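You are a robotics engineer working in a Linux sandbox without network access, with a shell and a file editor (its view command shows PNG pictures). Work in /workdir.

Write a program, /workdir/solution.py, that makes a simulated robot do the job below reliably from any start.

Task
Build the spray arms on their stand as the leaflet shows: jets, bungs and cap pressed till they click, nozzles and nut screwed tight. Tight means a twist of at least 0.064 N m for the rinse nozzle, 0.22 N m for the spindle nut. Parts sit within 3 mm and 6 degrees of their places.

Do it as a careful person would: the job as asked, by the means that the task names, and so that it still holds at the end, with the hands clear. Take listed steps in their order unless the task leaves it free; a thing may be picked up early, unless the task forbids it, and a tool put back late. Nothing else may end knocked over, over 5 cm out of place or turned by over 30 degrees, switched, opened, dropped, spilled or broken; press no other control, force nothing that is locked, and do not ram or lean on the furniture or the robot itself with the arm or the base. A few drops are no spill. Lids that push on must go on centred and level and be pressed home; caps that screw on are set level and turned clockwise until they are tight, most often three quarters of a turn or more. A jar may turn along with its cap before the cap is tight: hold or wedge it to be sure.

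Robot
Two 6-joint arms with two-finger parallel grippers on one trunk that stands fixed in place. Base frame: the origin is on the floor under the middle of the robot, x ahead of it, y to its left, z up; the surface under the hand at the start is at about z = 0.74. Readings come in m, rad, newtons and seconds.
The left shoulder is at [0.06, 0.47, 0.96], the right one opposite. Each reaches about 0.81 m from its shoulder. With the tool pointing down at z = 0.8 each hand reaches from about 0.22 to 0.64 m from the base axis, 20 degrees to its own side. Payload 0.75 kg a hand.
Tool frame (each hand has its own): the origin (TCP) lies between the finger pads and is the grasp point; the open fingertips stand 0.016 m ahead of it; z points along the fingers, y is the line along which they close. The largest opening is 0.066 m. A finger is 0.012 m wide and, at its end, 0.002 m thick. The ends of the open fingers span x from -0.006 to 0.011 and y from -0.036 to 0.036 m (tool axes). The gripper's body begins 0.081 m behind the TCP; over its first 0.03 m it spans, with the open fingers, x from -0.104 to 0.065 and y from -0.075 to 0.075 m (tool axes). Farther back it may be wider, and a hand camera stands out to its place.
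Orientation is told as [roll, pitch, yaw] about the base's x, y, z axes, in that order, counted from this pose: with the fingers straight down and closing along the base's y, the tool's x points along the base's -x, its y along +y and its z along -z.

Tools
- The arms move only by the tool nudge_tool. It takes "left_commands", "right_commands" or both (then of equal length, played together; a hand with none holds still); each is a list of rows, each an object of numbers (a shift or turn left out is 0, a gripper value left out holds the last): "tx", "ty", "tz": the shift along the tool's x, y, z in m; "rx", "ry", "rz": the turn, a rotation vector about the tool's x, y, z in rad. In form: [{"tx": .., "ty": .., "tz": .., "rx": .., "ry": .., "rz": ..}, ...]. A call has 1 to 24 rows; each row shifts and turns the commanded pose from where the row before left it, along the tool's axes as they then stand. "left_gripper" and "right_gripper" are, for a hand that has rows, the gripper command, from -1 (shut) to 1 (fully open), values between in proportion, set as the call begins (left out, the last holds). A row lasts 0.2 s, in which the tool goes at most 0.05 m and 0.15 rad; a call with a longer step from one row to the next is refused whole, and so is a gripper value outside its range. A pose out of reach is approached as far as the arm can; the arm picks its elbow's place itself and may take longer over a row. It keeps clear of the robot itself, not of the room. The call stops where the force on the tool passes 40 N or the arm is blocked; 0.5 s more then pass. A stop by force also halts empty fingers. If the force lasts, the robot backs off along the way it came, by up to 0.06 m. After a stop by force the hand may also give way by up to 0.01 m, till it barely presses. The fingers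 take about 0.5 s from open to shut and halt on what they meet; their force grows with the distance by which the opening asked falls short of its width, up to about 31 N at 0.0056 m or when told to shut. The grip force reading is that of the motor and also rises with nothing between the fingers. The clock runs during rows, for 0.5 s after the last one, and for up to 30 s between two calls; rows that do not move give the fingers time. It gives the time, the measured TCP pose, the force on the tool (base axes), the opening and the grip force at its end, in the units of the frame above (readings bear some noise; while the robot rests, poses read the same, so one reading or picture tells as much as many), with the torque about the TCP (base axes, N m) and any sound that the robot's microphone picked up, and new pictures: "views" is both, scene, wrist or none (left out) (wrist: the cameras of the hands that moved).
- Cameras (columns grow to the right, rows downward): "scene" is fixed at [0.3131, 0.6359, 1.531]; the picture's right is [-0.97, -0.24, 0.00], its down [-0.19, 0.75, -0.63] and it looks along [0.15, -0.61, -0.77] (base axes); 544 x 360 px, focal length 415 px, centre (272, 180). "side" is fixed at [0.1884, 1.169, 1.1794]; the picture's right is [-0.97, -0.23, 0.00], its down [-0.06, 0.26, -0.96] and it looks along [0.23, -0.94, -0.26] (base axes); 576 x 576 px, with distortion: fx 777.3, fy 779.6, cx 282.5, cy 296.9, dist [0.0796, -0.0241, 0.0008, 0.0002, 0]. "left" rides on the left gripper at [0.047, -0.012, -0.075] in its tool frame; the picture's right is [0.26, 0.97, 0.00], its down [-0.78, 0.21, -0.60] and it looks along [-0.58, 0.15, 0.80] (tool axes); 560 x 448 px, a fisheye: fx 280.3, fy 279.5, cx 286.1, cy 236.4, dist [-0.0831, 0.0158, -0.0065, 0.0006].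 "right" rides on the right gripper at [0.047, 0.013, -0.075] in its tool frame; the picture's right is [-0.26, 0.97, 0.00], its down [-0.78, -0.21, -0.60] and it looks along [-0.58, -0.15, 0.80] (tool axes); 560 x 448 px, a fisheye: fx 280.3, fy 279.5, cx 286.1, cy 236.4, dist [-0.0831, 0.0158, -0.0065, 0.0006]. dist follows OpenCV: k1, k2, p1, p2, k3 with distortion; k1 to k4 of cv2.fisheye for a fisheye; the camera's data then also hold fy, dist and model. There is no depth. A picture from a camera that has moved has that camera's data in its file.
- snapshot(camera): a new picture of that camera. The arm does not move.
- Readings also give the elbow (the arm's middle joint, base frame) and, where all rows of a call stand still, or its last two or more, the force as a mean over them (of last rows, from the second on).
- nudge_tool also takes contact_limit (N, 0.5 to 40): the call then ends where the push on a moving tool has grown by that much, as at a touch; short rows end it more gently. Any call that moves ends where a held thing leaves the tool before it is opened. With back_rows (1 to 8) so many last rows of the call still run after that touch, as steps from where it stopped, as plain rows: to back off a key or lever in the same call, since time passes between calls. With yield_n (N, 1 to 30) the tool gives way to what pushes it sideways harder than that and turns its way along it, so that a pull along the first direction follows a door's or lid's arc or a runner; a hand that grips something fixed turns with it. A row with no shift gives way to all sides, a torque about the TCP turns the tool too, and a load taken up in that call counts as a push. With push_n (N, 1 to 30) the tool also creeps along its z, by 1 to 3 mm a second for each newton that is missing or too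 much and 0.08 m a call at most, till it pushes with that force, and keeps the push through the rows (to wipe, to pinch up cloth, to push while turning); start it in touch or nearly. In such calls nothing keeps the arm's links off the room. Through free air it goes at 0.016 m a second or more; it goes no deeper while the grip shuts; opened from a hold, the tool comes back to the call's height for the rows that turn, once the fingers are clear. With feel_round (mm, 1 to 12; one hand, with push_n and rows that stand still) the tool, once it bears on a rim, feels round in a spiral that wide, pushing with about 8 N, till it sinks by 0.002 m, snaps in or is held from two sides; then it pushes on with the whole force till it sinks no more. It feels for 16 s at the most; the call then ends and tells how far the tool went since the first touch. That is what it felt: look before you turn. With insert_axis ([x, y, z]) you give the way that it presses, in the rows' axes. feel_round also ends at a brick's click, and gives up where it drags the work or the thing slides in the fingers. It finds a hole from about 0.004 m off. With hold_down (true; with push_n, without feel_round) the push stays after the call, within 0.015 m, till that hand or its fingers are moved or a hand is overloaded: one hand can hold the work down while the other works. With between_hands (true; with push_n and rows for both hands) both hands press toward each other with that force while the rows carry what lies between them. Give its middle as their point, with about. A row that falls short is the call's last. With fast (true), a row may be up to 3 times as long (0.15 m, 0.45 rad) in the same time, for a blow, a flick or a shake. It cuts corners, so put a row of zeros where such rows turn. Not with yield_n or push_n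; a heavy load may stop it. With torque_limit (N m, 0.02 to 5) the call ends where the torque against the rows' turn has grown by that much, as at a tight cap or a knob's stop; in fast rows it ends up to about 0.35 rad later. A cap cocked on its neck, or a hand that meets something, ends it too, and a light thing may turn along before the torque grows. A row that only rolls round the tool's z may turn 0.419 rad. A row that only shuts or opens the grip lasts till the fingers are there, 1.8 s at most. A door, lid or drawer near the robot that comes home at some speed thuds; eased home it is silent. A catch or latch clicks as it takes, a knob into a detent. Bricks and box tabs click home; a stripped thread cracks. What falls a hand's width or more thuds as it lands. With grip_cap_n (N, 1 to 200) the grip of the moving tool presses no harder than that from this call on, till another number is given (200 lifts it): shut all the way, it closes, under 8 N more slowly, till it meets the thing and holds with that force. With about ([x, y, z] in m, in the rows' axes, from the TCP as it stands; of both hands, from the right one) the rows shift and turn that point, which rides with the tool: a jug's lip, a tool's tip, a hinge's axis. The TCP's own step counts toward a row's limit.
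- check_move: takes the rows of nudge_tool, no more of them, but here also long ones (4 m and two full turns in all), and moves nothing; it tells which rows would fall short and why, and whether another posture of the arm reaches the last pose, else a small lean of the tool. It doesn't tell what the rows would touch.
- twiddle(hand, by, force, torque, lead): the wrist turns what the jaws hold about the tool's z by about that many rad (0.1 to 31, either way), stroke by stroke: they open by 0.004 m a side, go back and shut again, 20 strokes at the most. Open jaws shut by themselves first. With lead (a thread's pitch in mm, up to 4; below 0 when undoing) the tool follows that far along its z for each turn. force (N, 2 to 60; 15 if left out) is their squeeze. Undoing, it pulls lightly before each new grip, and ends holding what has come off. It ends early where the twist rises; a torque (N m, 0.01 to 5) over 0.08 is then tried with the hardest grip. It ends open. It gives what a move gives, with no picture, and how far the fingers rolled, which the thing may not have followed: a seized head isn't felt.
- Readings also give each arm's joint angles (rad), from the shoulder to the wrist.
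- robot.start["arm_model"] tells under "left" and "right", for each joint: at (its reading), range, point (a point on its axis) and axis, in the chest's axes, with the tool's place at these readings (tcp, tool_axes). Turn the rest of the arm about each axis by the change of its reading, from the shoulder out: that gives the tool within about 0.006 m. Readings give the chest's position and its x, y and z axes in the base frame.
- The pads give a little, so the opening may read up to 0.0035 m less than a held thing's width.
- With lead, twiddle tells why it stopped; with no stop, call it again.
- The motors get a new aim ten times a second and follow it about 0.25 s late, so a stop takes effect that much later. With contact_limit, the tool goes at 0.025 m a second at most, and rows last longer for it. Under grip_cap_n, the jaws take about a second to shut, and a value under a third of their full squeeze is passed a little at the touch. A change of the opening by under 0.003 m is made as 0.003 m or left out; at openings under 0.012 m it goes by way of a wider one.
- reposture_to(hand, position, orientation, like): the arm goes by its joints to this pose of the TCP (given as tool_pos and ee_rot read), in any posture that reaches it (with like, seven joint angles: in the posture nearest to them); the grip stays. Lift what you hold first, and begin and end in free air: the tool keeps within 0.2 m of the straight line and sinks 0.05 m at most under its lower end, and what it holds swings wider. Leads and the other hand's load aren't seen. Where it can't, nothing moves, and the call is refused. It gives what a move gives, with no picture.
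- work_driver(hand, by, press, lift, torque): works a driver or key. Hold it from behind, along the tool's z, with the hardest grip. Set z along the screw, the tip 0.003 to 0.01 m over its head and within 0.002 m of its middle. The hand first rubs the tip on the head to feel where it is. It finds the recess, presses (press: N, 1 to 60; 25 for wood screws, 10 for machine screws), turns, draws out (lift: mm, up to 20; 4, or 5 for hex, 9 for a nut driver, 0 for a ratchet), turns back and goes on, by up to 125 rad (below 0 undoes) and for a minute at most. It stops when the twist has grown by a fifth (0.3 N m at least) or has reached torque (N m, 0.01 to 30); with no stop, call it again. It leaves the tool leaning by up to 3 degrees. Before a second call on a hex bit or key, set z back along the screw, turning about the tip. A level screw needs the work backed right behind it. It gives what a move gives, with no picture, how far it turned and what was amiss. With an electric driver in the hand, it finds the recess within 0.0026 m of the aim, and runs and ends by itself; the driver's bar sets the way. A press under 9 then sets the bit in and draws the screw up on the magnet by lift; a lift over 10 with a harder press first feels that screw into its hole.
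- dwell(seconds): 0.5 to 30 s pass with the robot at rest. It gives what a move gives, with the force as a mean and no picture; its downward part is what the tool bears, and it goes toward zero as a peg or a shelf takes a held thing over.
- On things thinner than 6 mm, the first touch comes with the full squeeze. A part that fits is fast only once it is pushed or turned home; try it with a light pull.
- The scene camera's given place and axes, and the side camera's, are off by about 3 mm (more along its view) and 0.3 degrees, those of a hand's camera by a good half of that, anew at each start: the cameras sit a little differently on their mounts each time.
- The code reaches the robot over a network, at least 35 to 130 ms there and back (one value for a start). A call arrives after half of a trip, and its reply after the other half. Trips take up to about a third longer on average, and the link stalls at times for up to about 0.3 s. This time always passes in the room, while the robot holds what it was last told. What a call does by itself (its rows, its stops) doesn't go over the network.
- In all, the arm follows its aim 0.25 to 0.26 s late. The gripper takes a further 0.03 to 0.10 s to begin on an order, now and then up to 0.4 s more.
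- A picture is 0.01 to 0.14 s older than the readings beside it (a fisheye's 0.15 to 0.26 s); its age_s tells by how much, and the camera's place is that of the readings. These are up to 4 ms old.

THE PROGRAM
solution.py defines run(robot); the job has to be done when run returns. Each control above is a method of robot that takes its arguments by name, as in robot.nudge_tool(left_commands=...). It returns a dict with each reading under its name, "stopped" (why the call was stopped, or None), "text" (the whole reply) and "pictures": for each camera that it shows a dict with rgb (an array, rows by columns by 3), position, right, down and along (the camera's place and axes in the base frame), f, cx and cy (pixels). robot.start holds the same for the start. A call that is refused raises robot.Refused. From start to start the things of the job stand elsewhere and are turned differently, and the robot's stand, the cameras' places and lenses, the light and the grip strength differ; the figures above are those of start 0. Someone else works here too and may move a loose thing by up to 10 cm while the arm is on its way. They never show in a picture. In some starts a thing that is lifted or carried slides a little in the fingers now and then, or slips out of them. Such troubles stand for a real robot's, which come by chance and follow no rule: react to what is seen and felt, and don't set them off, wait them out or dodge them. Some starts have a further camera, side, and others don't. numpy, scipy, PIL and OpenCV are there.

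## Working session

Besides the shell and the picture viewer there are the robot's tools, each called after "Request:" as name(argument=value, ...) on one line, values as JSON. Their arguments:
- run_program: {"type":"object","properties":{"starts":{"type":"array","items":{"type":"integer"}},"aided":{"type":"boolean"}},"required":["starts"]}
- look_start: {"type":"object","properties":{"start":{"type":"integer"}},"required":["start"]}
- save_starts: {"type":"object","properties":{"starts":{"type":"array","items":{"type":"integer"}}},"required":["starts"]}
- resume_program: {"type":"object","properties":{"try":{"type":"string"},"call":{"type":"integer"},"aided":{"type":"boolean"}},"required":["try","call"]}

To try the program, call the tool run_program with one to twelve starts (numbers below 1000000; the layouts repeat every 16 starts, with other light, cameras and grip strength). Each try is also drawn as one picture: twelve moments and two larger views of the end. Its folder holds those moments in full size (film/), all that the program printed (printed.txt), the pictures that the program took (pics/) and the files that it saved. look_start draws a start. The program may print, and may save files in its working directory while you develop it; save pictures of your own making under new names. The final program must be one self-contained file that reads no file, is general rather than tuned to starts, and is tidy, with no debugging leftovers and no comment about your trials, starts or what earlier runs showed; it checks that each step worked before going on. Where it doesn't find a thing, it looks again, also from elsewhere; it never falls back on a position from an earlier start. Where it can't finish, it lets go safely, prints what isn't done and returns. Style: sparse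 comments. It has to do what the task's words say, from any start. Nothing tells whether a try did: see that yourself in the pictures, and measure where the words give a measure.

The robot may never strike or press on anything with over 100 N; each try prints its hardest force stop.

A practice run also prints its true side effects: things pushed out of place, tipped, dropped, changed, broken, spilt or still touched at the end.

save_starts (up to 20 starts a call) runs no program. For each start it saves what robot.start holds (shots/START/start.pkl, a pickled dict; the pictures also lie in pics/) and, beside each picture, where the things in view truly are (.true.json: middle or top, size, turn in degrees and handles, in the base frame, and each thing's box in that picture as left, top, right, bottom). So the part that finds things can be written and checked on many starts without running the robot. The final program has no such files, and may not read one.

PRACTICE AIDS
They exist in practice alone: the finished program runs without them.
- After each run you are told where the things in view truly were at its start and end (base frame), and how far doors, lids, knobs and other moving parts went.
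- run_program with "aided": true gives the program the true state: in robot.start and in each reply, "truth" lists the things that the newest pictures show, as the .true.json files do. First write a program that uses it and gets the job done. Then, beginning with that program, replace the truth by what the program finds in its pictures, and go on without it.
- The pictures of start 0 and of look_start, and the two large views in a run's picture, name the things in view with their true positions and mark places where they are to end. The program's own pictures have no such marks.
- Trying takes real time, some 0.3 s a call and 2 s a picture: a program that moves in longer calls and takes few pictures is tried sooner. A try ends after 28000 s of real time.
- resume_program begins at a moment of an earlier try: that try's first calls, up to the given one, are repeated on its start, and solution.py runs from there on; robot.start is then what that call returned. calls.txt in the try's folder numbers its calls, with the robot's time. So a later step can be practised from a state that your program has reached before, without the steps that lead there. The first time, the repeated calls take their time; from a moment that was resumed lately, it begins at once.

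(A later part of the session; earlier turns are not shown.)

```bash
cd /workdir && ls && wc -l src/*.py exp/*.py
```

```text
build.py
cal1.py
cal2.py
cal3.py
cal4.py
cal5.py
cal6.py
cal7.py
cal8.py
calib0.pkl
calib13.pkl
calib9.pkl
dev.py
exp
fing.pkl
fing.py
fing2.py
fing3.py
geo.py
kin.py
mont.py
pics
plot.py
poses.pkl
runs
shots
solution.py
src
start0
t1.py
t2.py
t3.py
t4.py
t5.py
tr.py
und.py
v
vis0.py
zoom.py
   79 src/a_base.py
   82 src/b_shape.py
  207 src/c_eye.py
   51 src/d_chain.py
  141 src/e_arm.py
   87 src/f_models.py
   65 src/g_cal.py
   38 exp/common.py
   32 exp/e1.py
   19 exp/e2.py
   41 exp/e3.py
   77 exp/tools.py
  919 total
```

```bash
cd /workdir && cat src/a_base.py src/b_shape.py src/c_eye.py
```

```text
"""Builds the spray arm set on its stand, in the order of the leaflet."""
import cv2
import numpy as np
from scipy import ndimage
from scipy.spatial.transform import Rotation

MM = 1e-3
DEG = np.pi / 180
TABLE = 0.74
EX, EY, EZ = np.eye(3)
DOWN = np.diag([-1.0, 1.0, -1.0])
norm = np.linalg.norm


def unit(v):
    return v / (norm(v, axis=-1, keepdims=True) + 1e-12)


def turn(v):
    return cv2.Rodrigues(np.asarray(v, float))[0]


def turn_of(R):
    return Rotation.from_matrix(R).as_rotvec()


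def nearest_turn(M):
    U, _, V = np.linalg.svd(M)
    return U @ V


def turn_between(a, b):
    c = np.cross(a, b)
    if norm(c) < 1e-9:
        return np.eye(3) if a @ b > 0 else turn(np.pi * unit(np.cross(a, [0.6, 0.8, 0.01])))
    return turn(unit(c) * np.arctan2(norm(c), a @ b))


def frame(p=(0, 0, 0), R=None):
    T = np.eye(4)
    T[:3, 3] = p
    if R is not None:
        T[:3, :3] = R
    return T


def flat(x, y, z, yaw):
    return frame((x, y, z), turn(EZ * yaw))


def inv(T):
    return frame(-T[:3, :3].T @ T[:3, 3], T[:3, :3].T)


def apply(T, P):
    return np.asarray(P) @ T[:3, :3].T + T[:3, 3]


def moved(T, d):
    """T shifted by d[:3] and turned by d[3:] about its own origin, in the outer axes."""
    return frame(T[:3, 3] + d[:3], turn(d[3:]) @ T[:3, :3])


def gap(A, B):
    return np.r_[A[:3, 3] - B[:3, 3], turn_of(A[:3, :3] @ B[:3, :3].T)]


def heading(v):
    return np.arctan2(v[1], v[0])


def along(a):
    return np.array([np.cos(a), np.sin(a), 0.0])


def wrap(a, period=2 * np.pi):
    return (a + period / 2) % period - period / 2


class Shape:
    """A thing's edges (to fit to pictures) and its solids (which hide edges), in its own frame."""

    def __init__(self):
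        self.points, self.tangents, self.weights = np.zeros((0, 3)), np.zeros((0, 3)), np.zeros(0)
        self.limbs, self.boxes, self.drums = [], [], []

    def add(self, points, tangents, weight):
        self.points = np.vstack([self.points, points])
        self.tangents = np.vstack([self.tangents, tangents])
        self.weights = np.r_[self.weights, np.broadcast_to(weight, len(points))]

    def line(self, a, b, step=4 * MM, weight=1.0):
        a, b = np.array(a, float), np.array(b, float)
        n = max(1, int(round(norm(b - a) / step)))
        self.add(a + np.outer((np.arange(n) + 0.5) / n, b - a), np.tile(unit(b - a), (n, 1)), weight)

    def path(self, corners, **how):
        for a, b in zip(corners, corners[1:]):
            self.line(a, b, **how)

    def circle(self, r, z, at=(0, 0), n=24, weight=1.0, arc=(0, 2 * np.pi)):
        a = arc[0] + (np.arange(n) + 0.5) * (arc[1] - arc[0]) / n
        c, s = np.cos(a), np.sin(a)
        self.add(np.c_[at[0] + r * c, at[1] + r * s, np.full(n, z)], np.c_[-s, c, 0 * a], weight)

    def drum(self, r0, z0, r1, z1, at=(0, 0), n=6, weight=1.0):
        self.drums.append((at[0], at[1], min(r0, r1), z0, z1))
        if n:
            self.limbs.append((at[0], at[1], r0, z0, r1, z1, n, weight))

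    def box(self, lo, hi):
        self.boxes.append((np.minimum(lo, hi), np.maximum(lo, hi)))

    def with_parts(self, parts):
        """A copy that also holds upright round shapes, given with their places."""
        s = Shape()
        s.boxes = self.boxes
        for shape, (x, y, z) in [(self, (0, 0, 0))] + list(parts):
            s.add(shape.points + (x, y, z), shape.tangents, shape.weights)
            s.drums += [(a + x, b + y, r, z0 + z, z1 + z) for a, b, r, z0, z1 in shape.drums]
            s.limbs += [(a + x, b + y, r0, z0 + z, r1, z1 + z, n, w) for a, b, r0, z0, r1, z1, n, w in shape.limbs]
        return s

    def edges(self, eye):
        """Edge points, their directions and weights, as seen from the point eye."""
        P, D, W = [self.points], [self.tangents], [self.weights]
        for x, y, r0, z0, r1, z1, n, weight in self.limbs:
            d = np.hypot(eye[0] - x, eye[1] - y)
            c = (r0 + (r1 - r0) * (eye[2] - z0) / (z1 - z0)) / max(d, 1e-6)
            if abs(c) > 0.9:
                continue
            for side in (-1, 1):
                u = along(np.arctan2(eye[1] - y, eye[0] - x) + side * np.arccos(c))
                a, b = u * r0 + (x, y, z0), u * r1 + (x, y, z1)
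                P.append(a + np.outer((np.arange(n) + 0.5) / n, b - a))
                D.append(np.tile(unit(b - a), (n, 1)))
                W.append(np.full(n, weight))
        return np.vstack(P), np.vstack(D), np.concatenate(W)

    def hides(self, eye, P, grow=-0.15 * MM):
        """Which of the points lie behind one of the solids."""
        d = P - eye
        d = np.where(np.abs(d) < 1e-9, 1e-9, d)
        hidden = np.zeros(len(P), bool)
        for lo, hi in self.boxes:
            a, b = (lo - grow - eye) / d, (hi + grow - eye) / d
            t0, t1 = np.minimum(a, b).max(1), np.maximum(a, b).min(1)
            hidden |= (t0 < t1) & (t0 < 1) & (t1 > 0)
        A = d[:, 0] ** 2 + d[:, 1] ** 2
        for x, y, r, z0, z1 in self.drums:
            ox, oy = eye[0] - x, eye[1] - y
            B = ox * d[:, 0] + oy * d[:, 1]
            disc = B * B - A * (ox * ox + oy * oy - (r + grow) ** 2)
            root = np.sqrt(np.maximum(disc, 0))
            a, b = (z0 - grow - eye[2]) / d[:, 2], (z1 + grow - eye[2]) / d[:, 2]
            t0 = np.maximum((-B - root) / A, np.minimum(a, b))
            t1 = np.minimum((-B + root) / A, np.maximum(a, b))
            hidden |= (disc > 0) & (t0 < t1) & (t0 < 1) & (t1 > 0)
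        return hidden


FINGER = [np.array(piece) * MM for piece in (
    [(8.4, 0, 15.7), (-1.6, 0, 15.7), (8.4, 2.2, 15.7), (-1.6, 2.2, 15.7), (-26.5, 7, -54), (-26.5, 24, -54),
     (18.5, 5.4, -36), (17.5, 22.5, -31), (19, 6, -62), (19, 24, -62)],
    [(x, y, z) for y in (5.5, 24.5) for x, z in ((18, -35), (23, -39.5), (25.5, -45), (25, -52), (20, -58), (20, -85),
                                                   (-25, -85), (-25, -60))])]


class Eye:
    """A picture of a hand's fisheye camera. T is the camera's pose, mount its pose on the tool."""

    def __init__(self, picture, mount, opening):
        self.rgb = picture["rgb"].astype(np.float32)
        self.k = picture["dist"]
        self.f = np.array([picture["f"], picture["fy"]])
        self.c = np.array([picture["cx"], picture["cy"]])
        self.size = np.array(self.rgb.shape[1::-1])
        self.tone = cv2.GaussianBlur(255 * ((self.rgb + 6) / 261) ** 0.7, (0, 0), 0.6)
        self.mount, self.opening = mount, opening
        self.T = None
        self.distances = None
        self.mask_fingers()

    def mask_fingers(self):
        w, h = self.size
        rim = np.zeros((h, w), np.uint8)
        cv2.circle(rim, tuple(int(round(c)) for c in self.c), int(0.985 * self.f[0]), 1, -1)
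        rim[:2], rim[-2:], rim[:, :2], rim[:, -2:] = 0, 0, 0, 0
        fingers = np.zeros((h, w), np.uint8)
        t = np.linspace(0, 1, 12, endpoint=False)[None, :, None]
        for side in (-1, 1):
            for piece in FINGER:
                C = apply(inv(self.mount), (piece + EY * self.opening / 2) * (1, side, 1))
                C = C / np.maximum(C[:, 2:], 2 * MM) * (1, 1, 0) + EZ
                hull = C[cv2.convexHull(C[:, :2].astype(np.float32), returnPoints=False)[:, 0]]
                hull = unit(hull)
                outline = (hull[:, None] * (1 - t) + np.roll(hull, -1, 0)[:, None] * t).reshape(-1, 3)
                cv2.fillPoly(fingers, [np.round(self.pixels(outline)).astype(np.int32)], 1)
        self.rim = rim > 0
        self.room = cv2.distanceTransform(rim & (1 - fingers), cv2.DIST_L2, 3)

    def pixels(self, C):
        r = np.hypot(C[:, 0], C[:, 1]) + 1e-12
        t = np.arctan2(r, C[:, 2])
        return C[:, :2] * (t * self.stretch(np.minimum(t, 1.5)) / r)[:, None] * self.f + self.c

    def stretch(self, t):
        t2, k = t * t, self.k
        return 1 + t2 * (k[0] + t2 * (k[1] + t2 * (k[2] + t2 * k[3])))

    def project(self, P):
        return self.pixels(apply(inv(self.T), np.atleast_2d(P)))

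    def rays(self, uv):
        d = (np.atleast_2d(uv) - self.c) / self.f
        r = np.hypot(d[:, 0], d[:, 1]) + 1e-12
        t = r
        for _ in range(8):
            t = r / self.stretch(np.minimum(t, 1.5))
        return np.c_[d * (np.sin(t) / r)[:, None], np.cos(t)]

    def on_level(self, uv, z):
        d = self.rays(uv) @ self.T[:3, :3].T
        return self.T[:3, 3] + d * ((z - self.T[2, 3]) / np.minimum(d[:, 2], -1e-3))[:, None]

    @staticmethod
    def sample(image, uv):
        uv = np.asarray(uv, np.float32)
        grid = uv.reshape(len(uv), -1, 2)
        return cv2.remap(image, grid[..., 0], grid[..., 1], cv2.INTER_LINEAR).reshape(uv.shape[:-1] + image.shape[2:])

    def clear(self, uv, margin=3.0):
        return self.sample(self.room, uv) > margin if len(uv) else np.zeros(0, bool)

    def edge_distances(self):
        """For eight edge directions, each pixel's distance from the nearest edge of about that direction."""
        if self.distances is None:
            smooth = cv2.GaussianBlur(self.tone, (0, 0), 0.8)
            gx, gy = cv2.Sobel(smooth, cv2.CV_32F, 1, 0), cv2.Sobel(smooth, cv2.CV_32F, 0, 1)
            best = (gx * gx + gy * gy).argmax(2)[..., None]
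            gx, gy = (np.take_along_axis(g, best, 2)[..., 0] for g in (gx, gy))
            edge = cv2.Canny(gx.astype(np.int16), gy.astype(np.int16), 22, 48, L2gradient=True) > 0
            edge &= self.room > 2
            angle = np.arctan2(gy, gx)
            self.distances = np.array([
                cv2.distanceTransform((~(edge & (np.abs(wrap(angle - b * np.pi / 8, np.pi)) < 0.3))).astype(np.uint8),
                                      cv2.DIST_L2, 3) for b in range(8)])
        return self.distances

    def crossings(self, uv, normal, reach):
        """Offsets along the normals at which the colour changes most, and how strongly."""
        s = np.arange(-reach - 1, reach + 1.01, 0.5)
        line = uv[:, None] + normal[:, None] * s[None, :, None]
        side = (normal[:, ::-1] * (-1, 1))[:, None]
        profile = sum(self.sample(self.tone, line + k * side) for k in (-1, 0, 1)) / 3
        g = norm(profile[:, 2:] - profile[:, :-2], axis=2)
        a, b, c = g[:, :-2], g[:, 1:-1], g[:, 2:]
        peak = np.where((b >= a) & (b > c) & (self.sample(self.room, line[:, 2:-2]) > 1.5), b, 0)
        top = np.argsort(-peak, 1)[:, :3]
        offset = s[2:-2] + 0.25 * (a - c) / np.minimum(a - 2 * b + c, -1e-6)
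        return np.take_along_axis(offset, top, 1), np.take_along_axis(peak, top, 1)


class Sight:
    """The visible edges of a shape in a picture; pose(x) is the shape's pose in the camera's frame."""

    def __init__(self, eye, shape, pose, covers=lambda x: ()):
        self.eye, self.shape, self.pose, self.covers = eye, shape, pose, covers

    def select(self, x):
        T = self.pose(x)
        origin = inv(T)[:3, 3]
        P, D, W = self.shape.edges(origin)
        C = apply(T, P)
        uv = self.eye.pixels(C)
        keep = self.eye.clear(uv) & (C[:, 2] > 5 * MM)
        keep[keep] = ~self.shape.hides(origin, P[keep])
        for shape, U in self.covers(x):
            U = inv(U)
            keep[keep] = ~shape.hides(U[:3, 3], apply(U, C[keep]), 0.6 * MM)
        t = self.eye.pixels(apply(T, P + 1e-4 * D)) - uv
        keep &= norm(t, axis=1) * norm(C, axis=1) > 0.15 * 1e-4 * self.eye.f[0]
        self.P, self.weight, self.normal = P[keep], W[keep], unit(t[keep])[:, ::-1] * (1, -1)
        return len(self.P)

    def pixels(self, x):
        return self.eye.pixels(apply(self.pose(x), self.P))

    def slopes(self, x, steps):
        uv = self.pixels(x)
        return uv, np.stack([(self.pixels(x + d) - uv) / norm(d) for d in np.diag(steps)], 2)


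class Fit:
    """Lays the edges of shapes on pictures. The unknowns x start at zero and have the given spread."""

    def __init__(self, sights, spread):
        self.sights = sights
        self.prior = np.diag(np.square(spread)) if np.ndim(spread) == 1 else spread
        self.steps = np.full(len(self.prior), 1e-5)
        self.x = np.zeros(len(self.prior))
        self.cov, self.share, self.count, self.rms = self.prior, 0.0, 0, np.inf

    def search(self, rounds=2, tries=2500):
        """Rough search over the whole spread."""
        rng = np.random.default_rng(0)
        information = np.linalg.inv(self.prior)
        root = np.linalg.cholesky(self.prior)
        for k in range(rounds):
            terms = []
            for s in self.sights:
                if s.select(self.x):
                    pick = rng.permutation(len(s.P))[:160]
                    uv, J = s.slopes(self.x, self.steps)
                    bins = np.round(np.arctan2(s.normal[:, 1], s.normal[:, 0]) * 8 / np.pi).astype(int) % 8
                    terms.append((s.eye, uv[pick], J[pick].astype(np.float32), bins[pick],
                                  s.weight[pick] * len(s.P) / len(pick)))
            if not terms:
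                return self
            total = sum(t[4].sum() for t in terms)
            X = self.x + rng.standard_normal((tries, len(self.x))) @ root.T * (1.0 if k == 0 else 0.35)
            X[0] = self.x
            for cap in (9, 6, 4, 3, 2.5):
                cost = 0.0015 * np.einsum("ij,jk,ik->i", X, information, X)
                for eye, uv, J, bins, weight in terms:
                    at = uv[:, :, None] + 0.5 + J @ (X - self.x).T.astype(np.float32)
                    u = np.clip(at[:, 0], 0, eye.size[0] - 1).astype(int)
                    v = np.clip(at[:, 1], 0, eye.size[1] - 1).astype(int)
                    d = np.minimum(eye.edge_distances()[bins[:, None], v, u] / cap, 1)
                    cost = cost + weight @ np.where(eye.room[v, u] > 2, d, 0.75) / total
                best = X[np.argsort(cost)[:25]]
                local = np.cov(best.T) + 0.002 * self.prior
                noise = rng.standard_normal((tries // 3, len(self.x))) @ np.linalg.cholesky(np.atleast_2d(local)).T
                X = np.vstack([best, best[rng.integers(0, 25, len(noise))] + 0.4 * noise])
            self.x = best[0]
        return self

    def refine(self, reaches=(5, 3, 2)):
        information = np.linalg.inv(self.prior)
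        for reach in reaches:
            seen = [s for s in self.sights if s.select(self.x)]
            if not seen:
                self.share, self.count = 0.0, 0
                return self
            found = []
            for s in seen:
                uv, J = s.slopes(self.x, self.steps)
                found.append((np.einsum("ij,ijk->ik", s.normal, J), s.weight, *s.eye.crossings(uv, s.normal, reach)))
            J, weight, offset, strength = (np.concatenate(part) for part in zip(*found))
            rows, step = np.arange(len(J)), np.zeros(len(self.x))
            for scale in np.geomspace(0.7 * reach, max(0.22 * reach, 0.5), 5):
                miss = offset - (J @ step)[:, None]
                pick = (np.minimum(strength, 60) / (1 + (miss / scale) ** 2)).argmax(1)
                r, g = miss[rows, pick], strength[rows, pick]
                w = weight * np.clip((g - 3) / 12, 0, 1) / (1 + (r / scale) ** 2) ** 2 / max(scale, 0.8) ** 2
                H = J.T @ (J * w[:, None]) + information
                step = step + np.linalg.solve(H, J.T @ (w * r) - information @ (self.x + step))
            self.x = self.x + step
            hit = (np.abs(r) < 1.0) & (g > 5)
            self.cov, self.count = np.linalg.inv(H), int(hit.sum())
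            self.share = float(weight @ hit / weight.sum())
            self.rms = float(np.sqrt(np.mean(r[hit] ** 2))) if hit.any() else np.inf
            self.hits = np.split(hit, np.cumsum([len(s.P) for s in seen])[:-1])
            for s, h in zip(seen, self.hits):
                s.hit = h
        return self
```

```bash
cd /workdir && cat src/d_chain.py src/e_arm.py
```

```text
class Chain:
    """An arm's geometry. Joints: heading, upper arm from upright, elbow, forearm roll, wrist pitch, wrist roll."""

    LOW = np.array([-2.9, -1.5, 0.3, -2.9, -1.7, -2.95])
    HIGH = np.array([2.9, 1.38, 2.8, 2.9, 2.14, 2.95])

    def __init__(self, model, chest):
        point = np.array(model["point"])
        self.shoulder = point[1] + chest
        self.upper, self.fore = norm(point[3] - point[1]), norm(point[5] - point[3])
        self.hand = norm(model["tcp"] - point[5])
        self.used = [i for i, (low, high) in enumerate(model["range"]) if high > low]
        q = self.joints(frame(model["tcp"] + chest, nearest_turn(np.array(model["tool_axes"]).T)), np.zeros(6))
        self.signs = np.sign((self.links(q)[1] * np.array(model["axis"])[self.used]).sum(1))
        self.zero = q - self.signs * np.array(model["at"])[self.used]

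    def from_readings(self, angles):
        return self.zero + self.signs * np.array(angles)[self.used]

    def links(self, q):
        R, p, axes, points = np.eye(3), self.shoulder, [], []
        for angle, axis, length in zip(q, (EZ, EY, EY, EZ, EY, EZ), (0, self.upper, self.fore, 0, 0, self.hand)):
            axes.append(R @ axis)
            points.append(p)
            R = R @ turn(axis * angle)
            p = p + R[:, 2] * length
        return frame(p, R), np.array(axes), np.array(points)

    def pose(self, q):
        return self.links(q)[0]

    def jacobian(self, q, at=None):
        T, axes, points = self.links(q)
        return np.vstack([np.cross(axes, (T[:3, 3] if at is None else at) - points).T, axes.T])

    def joints(self, T, near=None):
        d = T[:3, 3] - self.hand * T[:3, 2] - self.shoulder
        bend = np.arccos(np.clip((d @ d - self.upper ** 2 - self.fore ** 2) / (2 * self.upper * self.fore), -1, 1))
        lift = np.arctan2(np.hypot(d[0], d[1]), d[2]) - np.arctan2(self.fore * np.sin(bend),
                                                                   self.upper + self.fore * np.cos(bend))
        M = turn(-EY * (lift + bend)) @ turn(-EZ * heading(d)) @ T[:3, :3]
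        roll, pitch = np.arctan2(M[1, 2], M[0, 2]), np.arccos(np.clip(M[2, 2], -1, 1))
        spin = np.arctan2(M[2, 1], -M[2, 0])
        if near is not None and abs(wrap(roll - near[3])) > np.pi / 2:
            roll, pitch, spin = wrap(roll + np.pi), -pitch, wrap(spin + np.pi)
        return np.array([heading(d), lift, bend, roll, pitch, spin])

    def slack(self, q):
        return min((q - self.LOW).min(), (self.HIGH - q).min())


class Trouble(Exception):
    """A step did not work out."""


class Arm:
    """Moves a hand to true poses, allowing for the calibration and for the joints' friction."""

    BAND = np.array([1.5, 11.0, 5.0, 3.0, 3.5, 3.0]) * 1e-3
    STIFFNESS = np.array([80.0, 270.0, 220.0, 20.0, 100.0, 10.0])

    def __init__(self, robot, side):
        self.robot, self.side = robot, side
        self.chain = Chain(robot.start["arm_model"][side], np.array(robot.start["chest position"]))
        self.offsets, self.trim = np.zeros(6), np.eye(4)
        self.take(robot.start)
        picture = robot.start["pictures"][side]
        self.mount = inv(self.reading) @ camera_pose(picture)
        self.aim, self.bias, self.lean = self.q.copy(), np.zeros(6), np.zeros(6)
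        self.bias[1] = -0.006

    def take(self, reply):
        side, self.reply = self.side, reply
        self.reading = frame(reply[side + "_tool_pos"],
                             Rotation.from_euler("xyz", reply[side + "_ee_rot"]).as_matrix() @ DOWN)
        q = self.chain.from_readings(reply[side + "_joint angles"])
        J = self.chain.jacobian(q)
        noise = np.diag([0.25] * 3 + [1.2] * 3) ** 2
        self.q = q + J.T @ np.linalg.solve(J @ J.T + noise, gap(self.reading, self.chain.pose(q)))
        self.opening = reply[side + "_grip_width"]

    def pose_at(self, q):
        return self.chain.pose(q + self.offsets) @ self.trim

    @property
    def pose(self):
        return self.pose_at(self.q)

    def eye(self):
        eye = Eye(self.reply["pictures"][self.side], self.mount, self.opening)
        eye.T = self.pose @ self.mount
        return eye

    def joints(self, T, near=None):
        return self.chain.joints(T @ inv(self.trim), np.zeros(6) if near is None else near) - self.offsets

    def send(self, aims, opening=None, look=False, **more):
        """Plays the joint aims, one to a row."""
        if opening is not None:
            more[self.side + "_gripper"] = float(np.clip(opening / (33 * MM) - 1, -1, 1))
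        rows, last = [], self.chain.pose(self.aim)
        for q in aims:
            T = self.chain.pose(q)
            step = inv(last) @ T
            rows.append(dict(zip(("tx", "ty", "tz", "rx", "ry", "rz"),
                                 np.r_[step[:3, 3], turn_of(step[:3, :3])].tolist())))
            last = T
        self.sounds = ""
        for first in range(0, len(rows), 24):
            views = {"views": "wrist"} if look and first + 24 >= len(rows) else {}
            self.take(self.robot.nudge_tool(**{self.side + "_commands": rows[first:first + 24]}, **more, **views))
            self.sounds += str(self.reply.get("sound") or "")
            if self.reply["stopped"]:
                self.aim, self.lean = self.q + self.bias, np.zeros(6)
                raise Trouble(f"the {self.side} arm was stopped: {self.reply['stopped']}")
        self.aim = aims[-1]

    def follow(self, path, load=0, rest=0, learn=True, **more):
        """Goes through the joint positions. Each aim leads by the dead band on the side that the joint moves to."""
        aims, last, begin = [], self.q, self.q
        lean = np.clip((self.aim - self.q - self.bias) / self.BAND, -1, 1)
        for q in path:
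            lean = np.clip(lean + (q - last) / 0.0005, -1, 1)
            aims.append(q + self.bias + lean * self.BAND + load)
            last = q
        self.send(split(self.chain, self.aim, aims) + aims[-1:] * rest, **more)
        self.lean = lean
        if learn:
            ran = (np.abs(lean) == 1) & ((self.q - begin) * lean > 0.002)
            self.bias += np.where(ran, 0.25 * np.clip(path[-1] - self.q, -0.02, 0.02), 0)

    def line(self, goal, speed=0.03, start=None):
        start = self.pose if start is None else start
        d, path, q = gap(goal, start), [], self.q
        for s in eased(max(norm(d[:3]), 0.25 * norm(d[3:])), speed):
            q = self.joints(moved(start, d * s), q)
            path.append(q)
        return path

    def arc(self, goal, speed=0.044, start=None):
        start = self.q if start is None else start
        d = self.joints(goal) - start
        size = max(norm(goal[:3, 3] - self.pose_at(start)[:3, 3]), 0.33 * np.abs(d[:5]).max(), 0.25 * abs(d[5]))
        return [start + d * s for s in eased(size, speed)]

    def creep(self, point, shift, rows=1, **more):
        """Shifts a point of the tool a little with the three big joints; the wrist, which sticks, stays at rest."""
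        J = self.chain.jacobian(self.q + self.offsets, apply(self.pose, point))[:3, :3]
        dq = np.r_[np.linalg.solve(J, shift), 0, 0, 0]
        way = np.sign(dq) * (np.abs(dq) > 0.0005)
        lead = self.aim - self.q
        slack = self.bias + way * self.BAND - lead
        start = self.aim + np.where(way * slack > 0, slack, 0) * (way != self.lean)
        self.send([start + dq * np.abs(way) * (k + 1) / rows for k in range(rows)], **more)
        self.lean = np.where(way != 0, way, self.lean)

    def settle(self, point, goal, tolerance=(0.6 * MM, 1.2 * MM), tries=6):
        """Brings a point of the tool to the goal, within a level and an upright tolerance."""
        for k in range(tries + 1):
            miss = goal - apply(self.pose, point)
            if k == tries or (norm(miss[:2]) < tolerance[0] and abs(miss[2]) < tolerance[1]):
                return miss
            self.creep(point, miss * (0.8, 0.8, 0.8 if abs(miss[2]) > 0.6 * tolerance[1] else 0))

    def grip(self, opening, rest=0, **more):
        self.send([self.aim] * (1 + rest), opening, **more)


def camera_pose(picture):
    return frame(picture["position"], nearest_turn(np.array([picture["right"], picture["down"], picture["along"]]).T))


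def eased(length, speed):
    """Shares of a way, one to a row, that slow down toward its end."""
    left, step = [0.0], max(0.2 * speed, min(speed, 1.5 * MM))
    while left[-1] + 1.3 * step < length:
        left.append(left[-1] + step)
        step = min(2.5 * step, speed)
    return [1 - d / max(length, 1e-9) for d in left[::-1]]


def split(chain, start, aims):
    """The aims, with more of them put in where a step is too long for one row."""
    out = []
    for q in aims:
        d = gap(chain.pose(q), chain.pose(start))
        n = int(max(norm(d[:3]) / 0.045, norm(d[3:]) / 0.135, np.abs(q - start).max() / 0.2)) + 1
        out += [start + (q - start) * (k + 1) / n for k in range(n)]
        start = q
    return out
```

```bash
cd /workdir && cat src/f_models.py src/g_cal.py
```

```text
def finger_shape():
    s = Shape()
    for a, b, step, weight in (((-0.5, 0, 15.7), (7.2, 0, 15.7), 0.8, 1.5),
                               ((-2.42, 0.19, 13), (-23.4, 6, -45), 2, 1),
                               ((8.59, 3.01, 13.5), (16.89, 21, -28), 2, 1),
                               ((1.74, 1.95, -8), (-26.95, 6.16, -45), 3, 0.3),
                               ((2.99, 2.56, -8), (7.62, 4.54, -30), 3, 0.5)):
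        s.line(np.array(a) * MM, np.array(b) * MM, step * MM, weight)
    return s


def stand_shape():
    """The low cradles lie on the x axis, the high ones on the y axis."""
    s = Shape()
    half, top = 110 * MM, 6 * MM
    corners = np.array([(1, 1, 0), (-1, 1, 0), (-1, -1, 0), (1, -1, 0), (1, 1, 0)]) * half
    s.path(corners + EZ * top, step=5 * MM)
    s.path(corners, step=5 * MM, weight=0.4)
    s.box(corners[2], corners[0] + EZ * top)
    for u, v, wide, outer, inner, seat, ear in ((EX, EY, 21.3, 21.7, 17.4, 30, 39.7), (EY, EX, 15.4, 15.9, 11.2, 68, 77.8)):
        for end in (-1, 1):
            def at(a, b, z):
                return (end * u * (89.25 + 5.85 * a) + v * b + EZ * z) * MM
            s.box(at(-1, -wide, 6), at(1, wide, seat))
            for k in (-1, 1):
                s.box(at(-1, k * wide, seat), at(1, k * (inner + wide) / 2, (seat + ear) / 2))
                for b, z, weight in ((outer, ear, 1), (inner, seat, 1), (wide, 6, 0.5)):
                    s.line(at(-1, k * b, z), at(1, k * b, z), 3 * MM, weight)
                s.line(at(k, -inner, seat), at(k, inner, seat))
                s.line(at(k, -wide, 6), at(k, wide, 6), weight=0.5)
                for a in (-1, 1):
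                    s.path([at(a, k * wide, 6), at(a, k * wide, seat), at(a, k * outer, ear), at(a, k * inner, seat)])
    s.drum(21.6 * MM, top, 21.6 * MM, 18.5 * MM, n=3, weight=0.5)
    s.drum(19.2 * MM, 18.5 * MM, 19.2 * MM, 22.4 * MM, n=0)
    s.drum(5.85 * MM, 22.4 * MM, 5.85 * MM, 91.3 * MM, n=16, weight=0.5)
    s.drum(4.9 * MM, 91.3 * MM, 4.9 * MM, 119.8 * MM, n=8, weight=0.5)
    for r, z, n, weight in ((21.6, 6, 24, 0.5), (21.6, 18.5, 24, 0.5), (19.2, 22.5, 36, 1), (5.85, 91.3, 12, 0.5),
                            (3.9, 120.7, 12, 1)):
        s.circle(r * MM, z * MM, n=n, weight=weight)
    return s


def lathe(profile, marks=(), faint=()):
    """A round thing from its outline (radius, height in mm) and further circles that show on it."""
    s = Shape()
    outline = np.array(profile) * MM
    for (r0, z0), (r1, z1) in zip(outline, outline[1:]):
        if z1 > z0:
            s.drum(r0, z0, r1, z1, n=int((z1 - z0) / (1.8 * MM)))
    for k, (r, z) in enumerate(list(profile) + list(marks)):
        s.circle(r * MM, z * MM, n=int(np.clip(3 * r, 10, 32)), weight=0.25 if k in faint else 1.0)
    return s


def bar(length, width, height, holes):
    s = Shape()
    x, y, h = length / 2 * MM, width / 2 * MM, height * MM
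    corners = np.array([(x, y, 0), (-x, y, 0), (-x, -y, 0), (x, -y, 0), (x, y, 0)])
    s.box(corners[2], corners[0] + EZ * h)
    s.path(corners + EZ * h, step=5 * MM)
    s.path(corners, step=5 * MM, weight=0.3)
    s.circle(6.3 * MM, h, n=16)
    for at, r in holes:
        for end in (-1, 1):
            s.circle(r * MM, h, (end * at * MM, 0), n=14)
    return s


class Kind:
    """A kind of part. Its frame lies in the middle of its underside; hold is the height at which it is gripped."""

    def __init__(self, name, width, height, hold, shape, stem=0, length=0):
        self.name, self.shape = name, shape
        self.width, self.height, self.hold, self.stem, self.length = (v * MM for v in (width, height, hold, stem, length))


JET = Kind("jet", 15, 21, 15.5, lathe([(2.8, 0), (4.1, 2.4), (4.1, 8), (7.45, 8), (7.45, 19), (5.5, 21)],
                                      [(2.4, 21)], [1]), 8)
BUNG = Kind("bung", 22, 21, 15.5, lathe([(4.5, 0), (5.8, 2.4), (5.8, 8), (10.9, 8), (10.9, 19), (9, 21)], (), [1]), 8)
NOZZLE = Kind("nozzle", 19, 21, 15.5, lathe([(2.6, 0), (3.9, 2.4), (3.9, 8), (9.45, 8), (9.45, 19), (7.5, 21)],
                                            [(1, 21)], [1]), 8)
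RING = Kind("ring", 32, 8, 5, lathe([(16, 0), (16, 8)], [(6.4, 8)]))
SPACER = Kind("spacer", 21.5, 20, 12, lathe([(10.6, 0), (10.6, 20)], [(6.8, 20)], [0]))
NUT = Kind("nut", 35, 12, 7.5, lathe([(17.3, 0), (17.3, 11.3), (16.3, 12)], [(5.5, 12)], [1]))
CAP = Kind("cap", 18, 16, 8, lathe([(8.8, 0), (8.8, 8.4), (9, 12.4), (7, 14.4), (3, 15.8)], (), [3, 4]))
WIDE = Kind("wide arm", 32, 18, 11, bar(300, 32.3, 18, [(40, 4.3), (72, 4.3), (104, 4.3), (136, 6.1)]), length=300)
NARROW = Kind("narrow arm", 20, 14, 9, bar(264, 20.2, 14, [(58, 4.1), (118, 4.1)]), length=264)
def fit_mount(eyes):
    """The camera's true place on the tool, from the fingers' edges."""
    nominal, shape, sights = eyes[0].mount, finger_shape(), []
    for eye in eyes:
        eye.room = cv2.distanceTransform(eye.rim.astype(np.uint8), cv2.DIST_L2, 3)
        for side in (-1, 1):
            finger = frame(EY * side * eye.opening / 2, np.diag([1.0, side, 1.0]))
            sights.append(Sight(eye, shape, lambda x, F=finger: inv(moved(nominal, x)) @ F))
    fit = Fit(sights, [2 * MM] * 3 + [0.002] * 3).search().refine()
    return moved(nominal, fit.x), fit.share


def cross_matrix(v):
    return np.cross(np.eye(3), v)


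class Calibration:
    """Finds both arms' joint offsets and the stand's place from sightings of the resting stand."""

    ARM = [0.025, 0.025, 0.025, 0.05, 0.05, 0.05] + [0.7 * MM] * 3 + [0.004] * 3
    NOISE = np.diag([0.6 * MM] * 3 + [0.002] * 3) ** 2

    def __init__(self, arms, stand):
        self.arms, self.stand, self.sightings = arms, stand, []
        self.spread = np.array(self.ARM * 2 + [0.2, 0.2, 1.0])
        self.x = np.r_[np.zeros(24), stand[:2, 3], heading(stand[:3, 0])]
        self.mean, self.cov = self.x.copy(), np.diag(self.spread ** 2)

    def slopes(self, arm, q):
        """The camera's pose, and how its gap to a pose that rides on the stand changes with the unknowns."""
        k = 12 * self.arms.index(arm)
        tool = arm.pose_at(q)
        camera, R = tool @ arm.mount, tool[:3, :3]
        A = np.zeros((6, 27))
        A[:, k:k + 6] = arm.chain.jacobian(q + arm.offsets, camera[:3, 3])
        A[:3, k + 6:k + 9], A[3:, k + 9:k + 12] = R, R
        A[:3, k + 9:k + 12] = -cross_matrix(camera[:3, 3] - tool[:3, 3]) @ R
        A[:2, 24:26] = -np.eye(2)
        A[:, 26] = -np.r_[np.cross(EZ, camera[:3, 3] - self.stand[:3, 3]), EZ]
        return camera, A

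    def doubt(self, arm):
        """Covariance of the camera's pose against the stand."""
        A = self.slopes(arm, arm.q)[1]
        return A @ self.cov @ A.T + 4 * self.NOISE

    def add(self, arm, camera, cov):
        self.sightings.append((arm, arm.q.copy(), inv(self.stand) @ camera, np.linalg.inv(cov + self.NOISE)))
        for k in range(4):
            H = np.diag(self.spread ** -2.0)
            b = H @ (self.mean - self.x)
            self.misses = []
            for who, q, seen, W in self.sightings:
                camera, A = self.slopes(who, q)
                r = gap(self.stand @ seen, camera)
                self.misses.append(np.sqrt(r @ W @ r))
                W = W / (1 + (self.misses[-1] / 6) ** 2 * (k > 0))
                H, b = H + A.T @ W @ A, b + A.T @ W @ r
            self.cov = np.linalg.inv(H)
            self.x += self.cov @ b
            for who, x in zip(self.arms, (self.x[:12], self.x[12:24])):
                who.offsets, who.trim = x[:6].copy(), moved(np.eye(4), x[6:])
            self.stand = flat(*self.x[24:26], TABLE, self.x[26])
```

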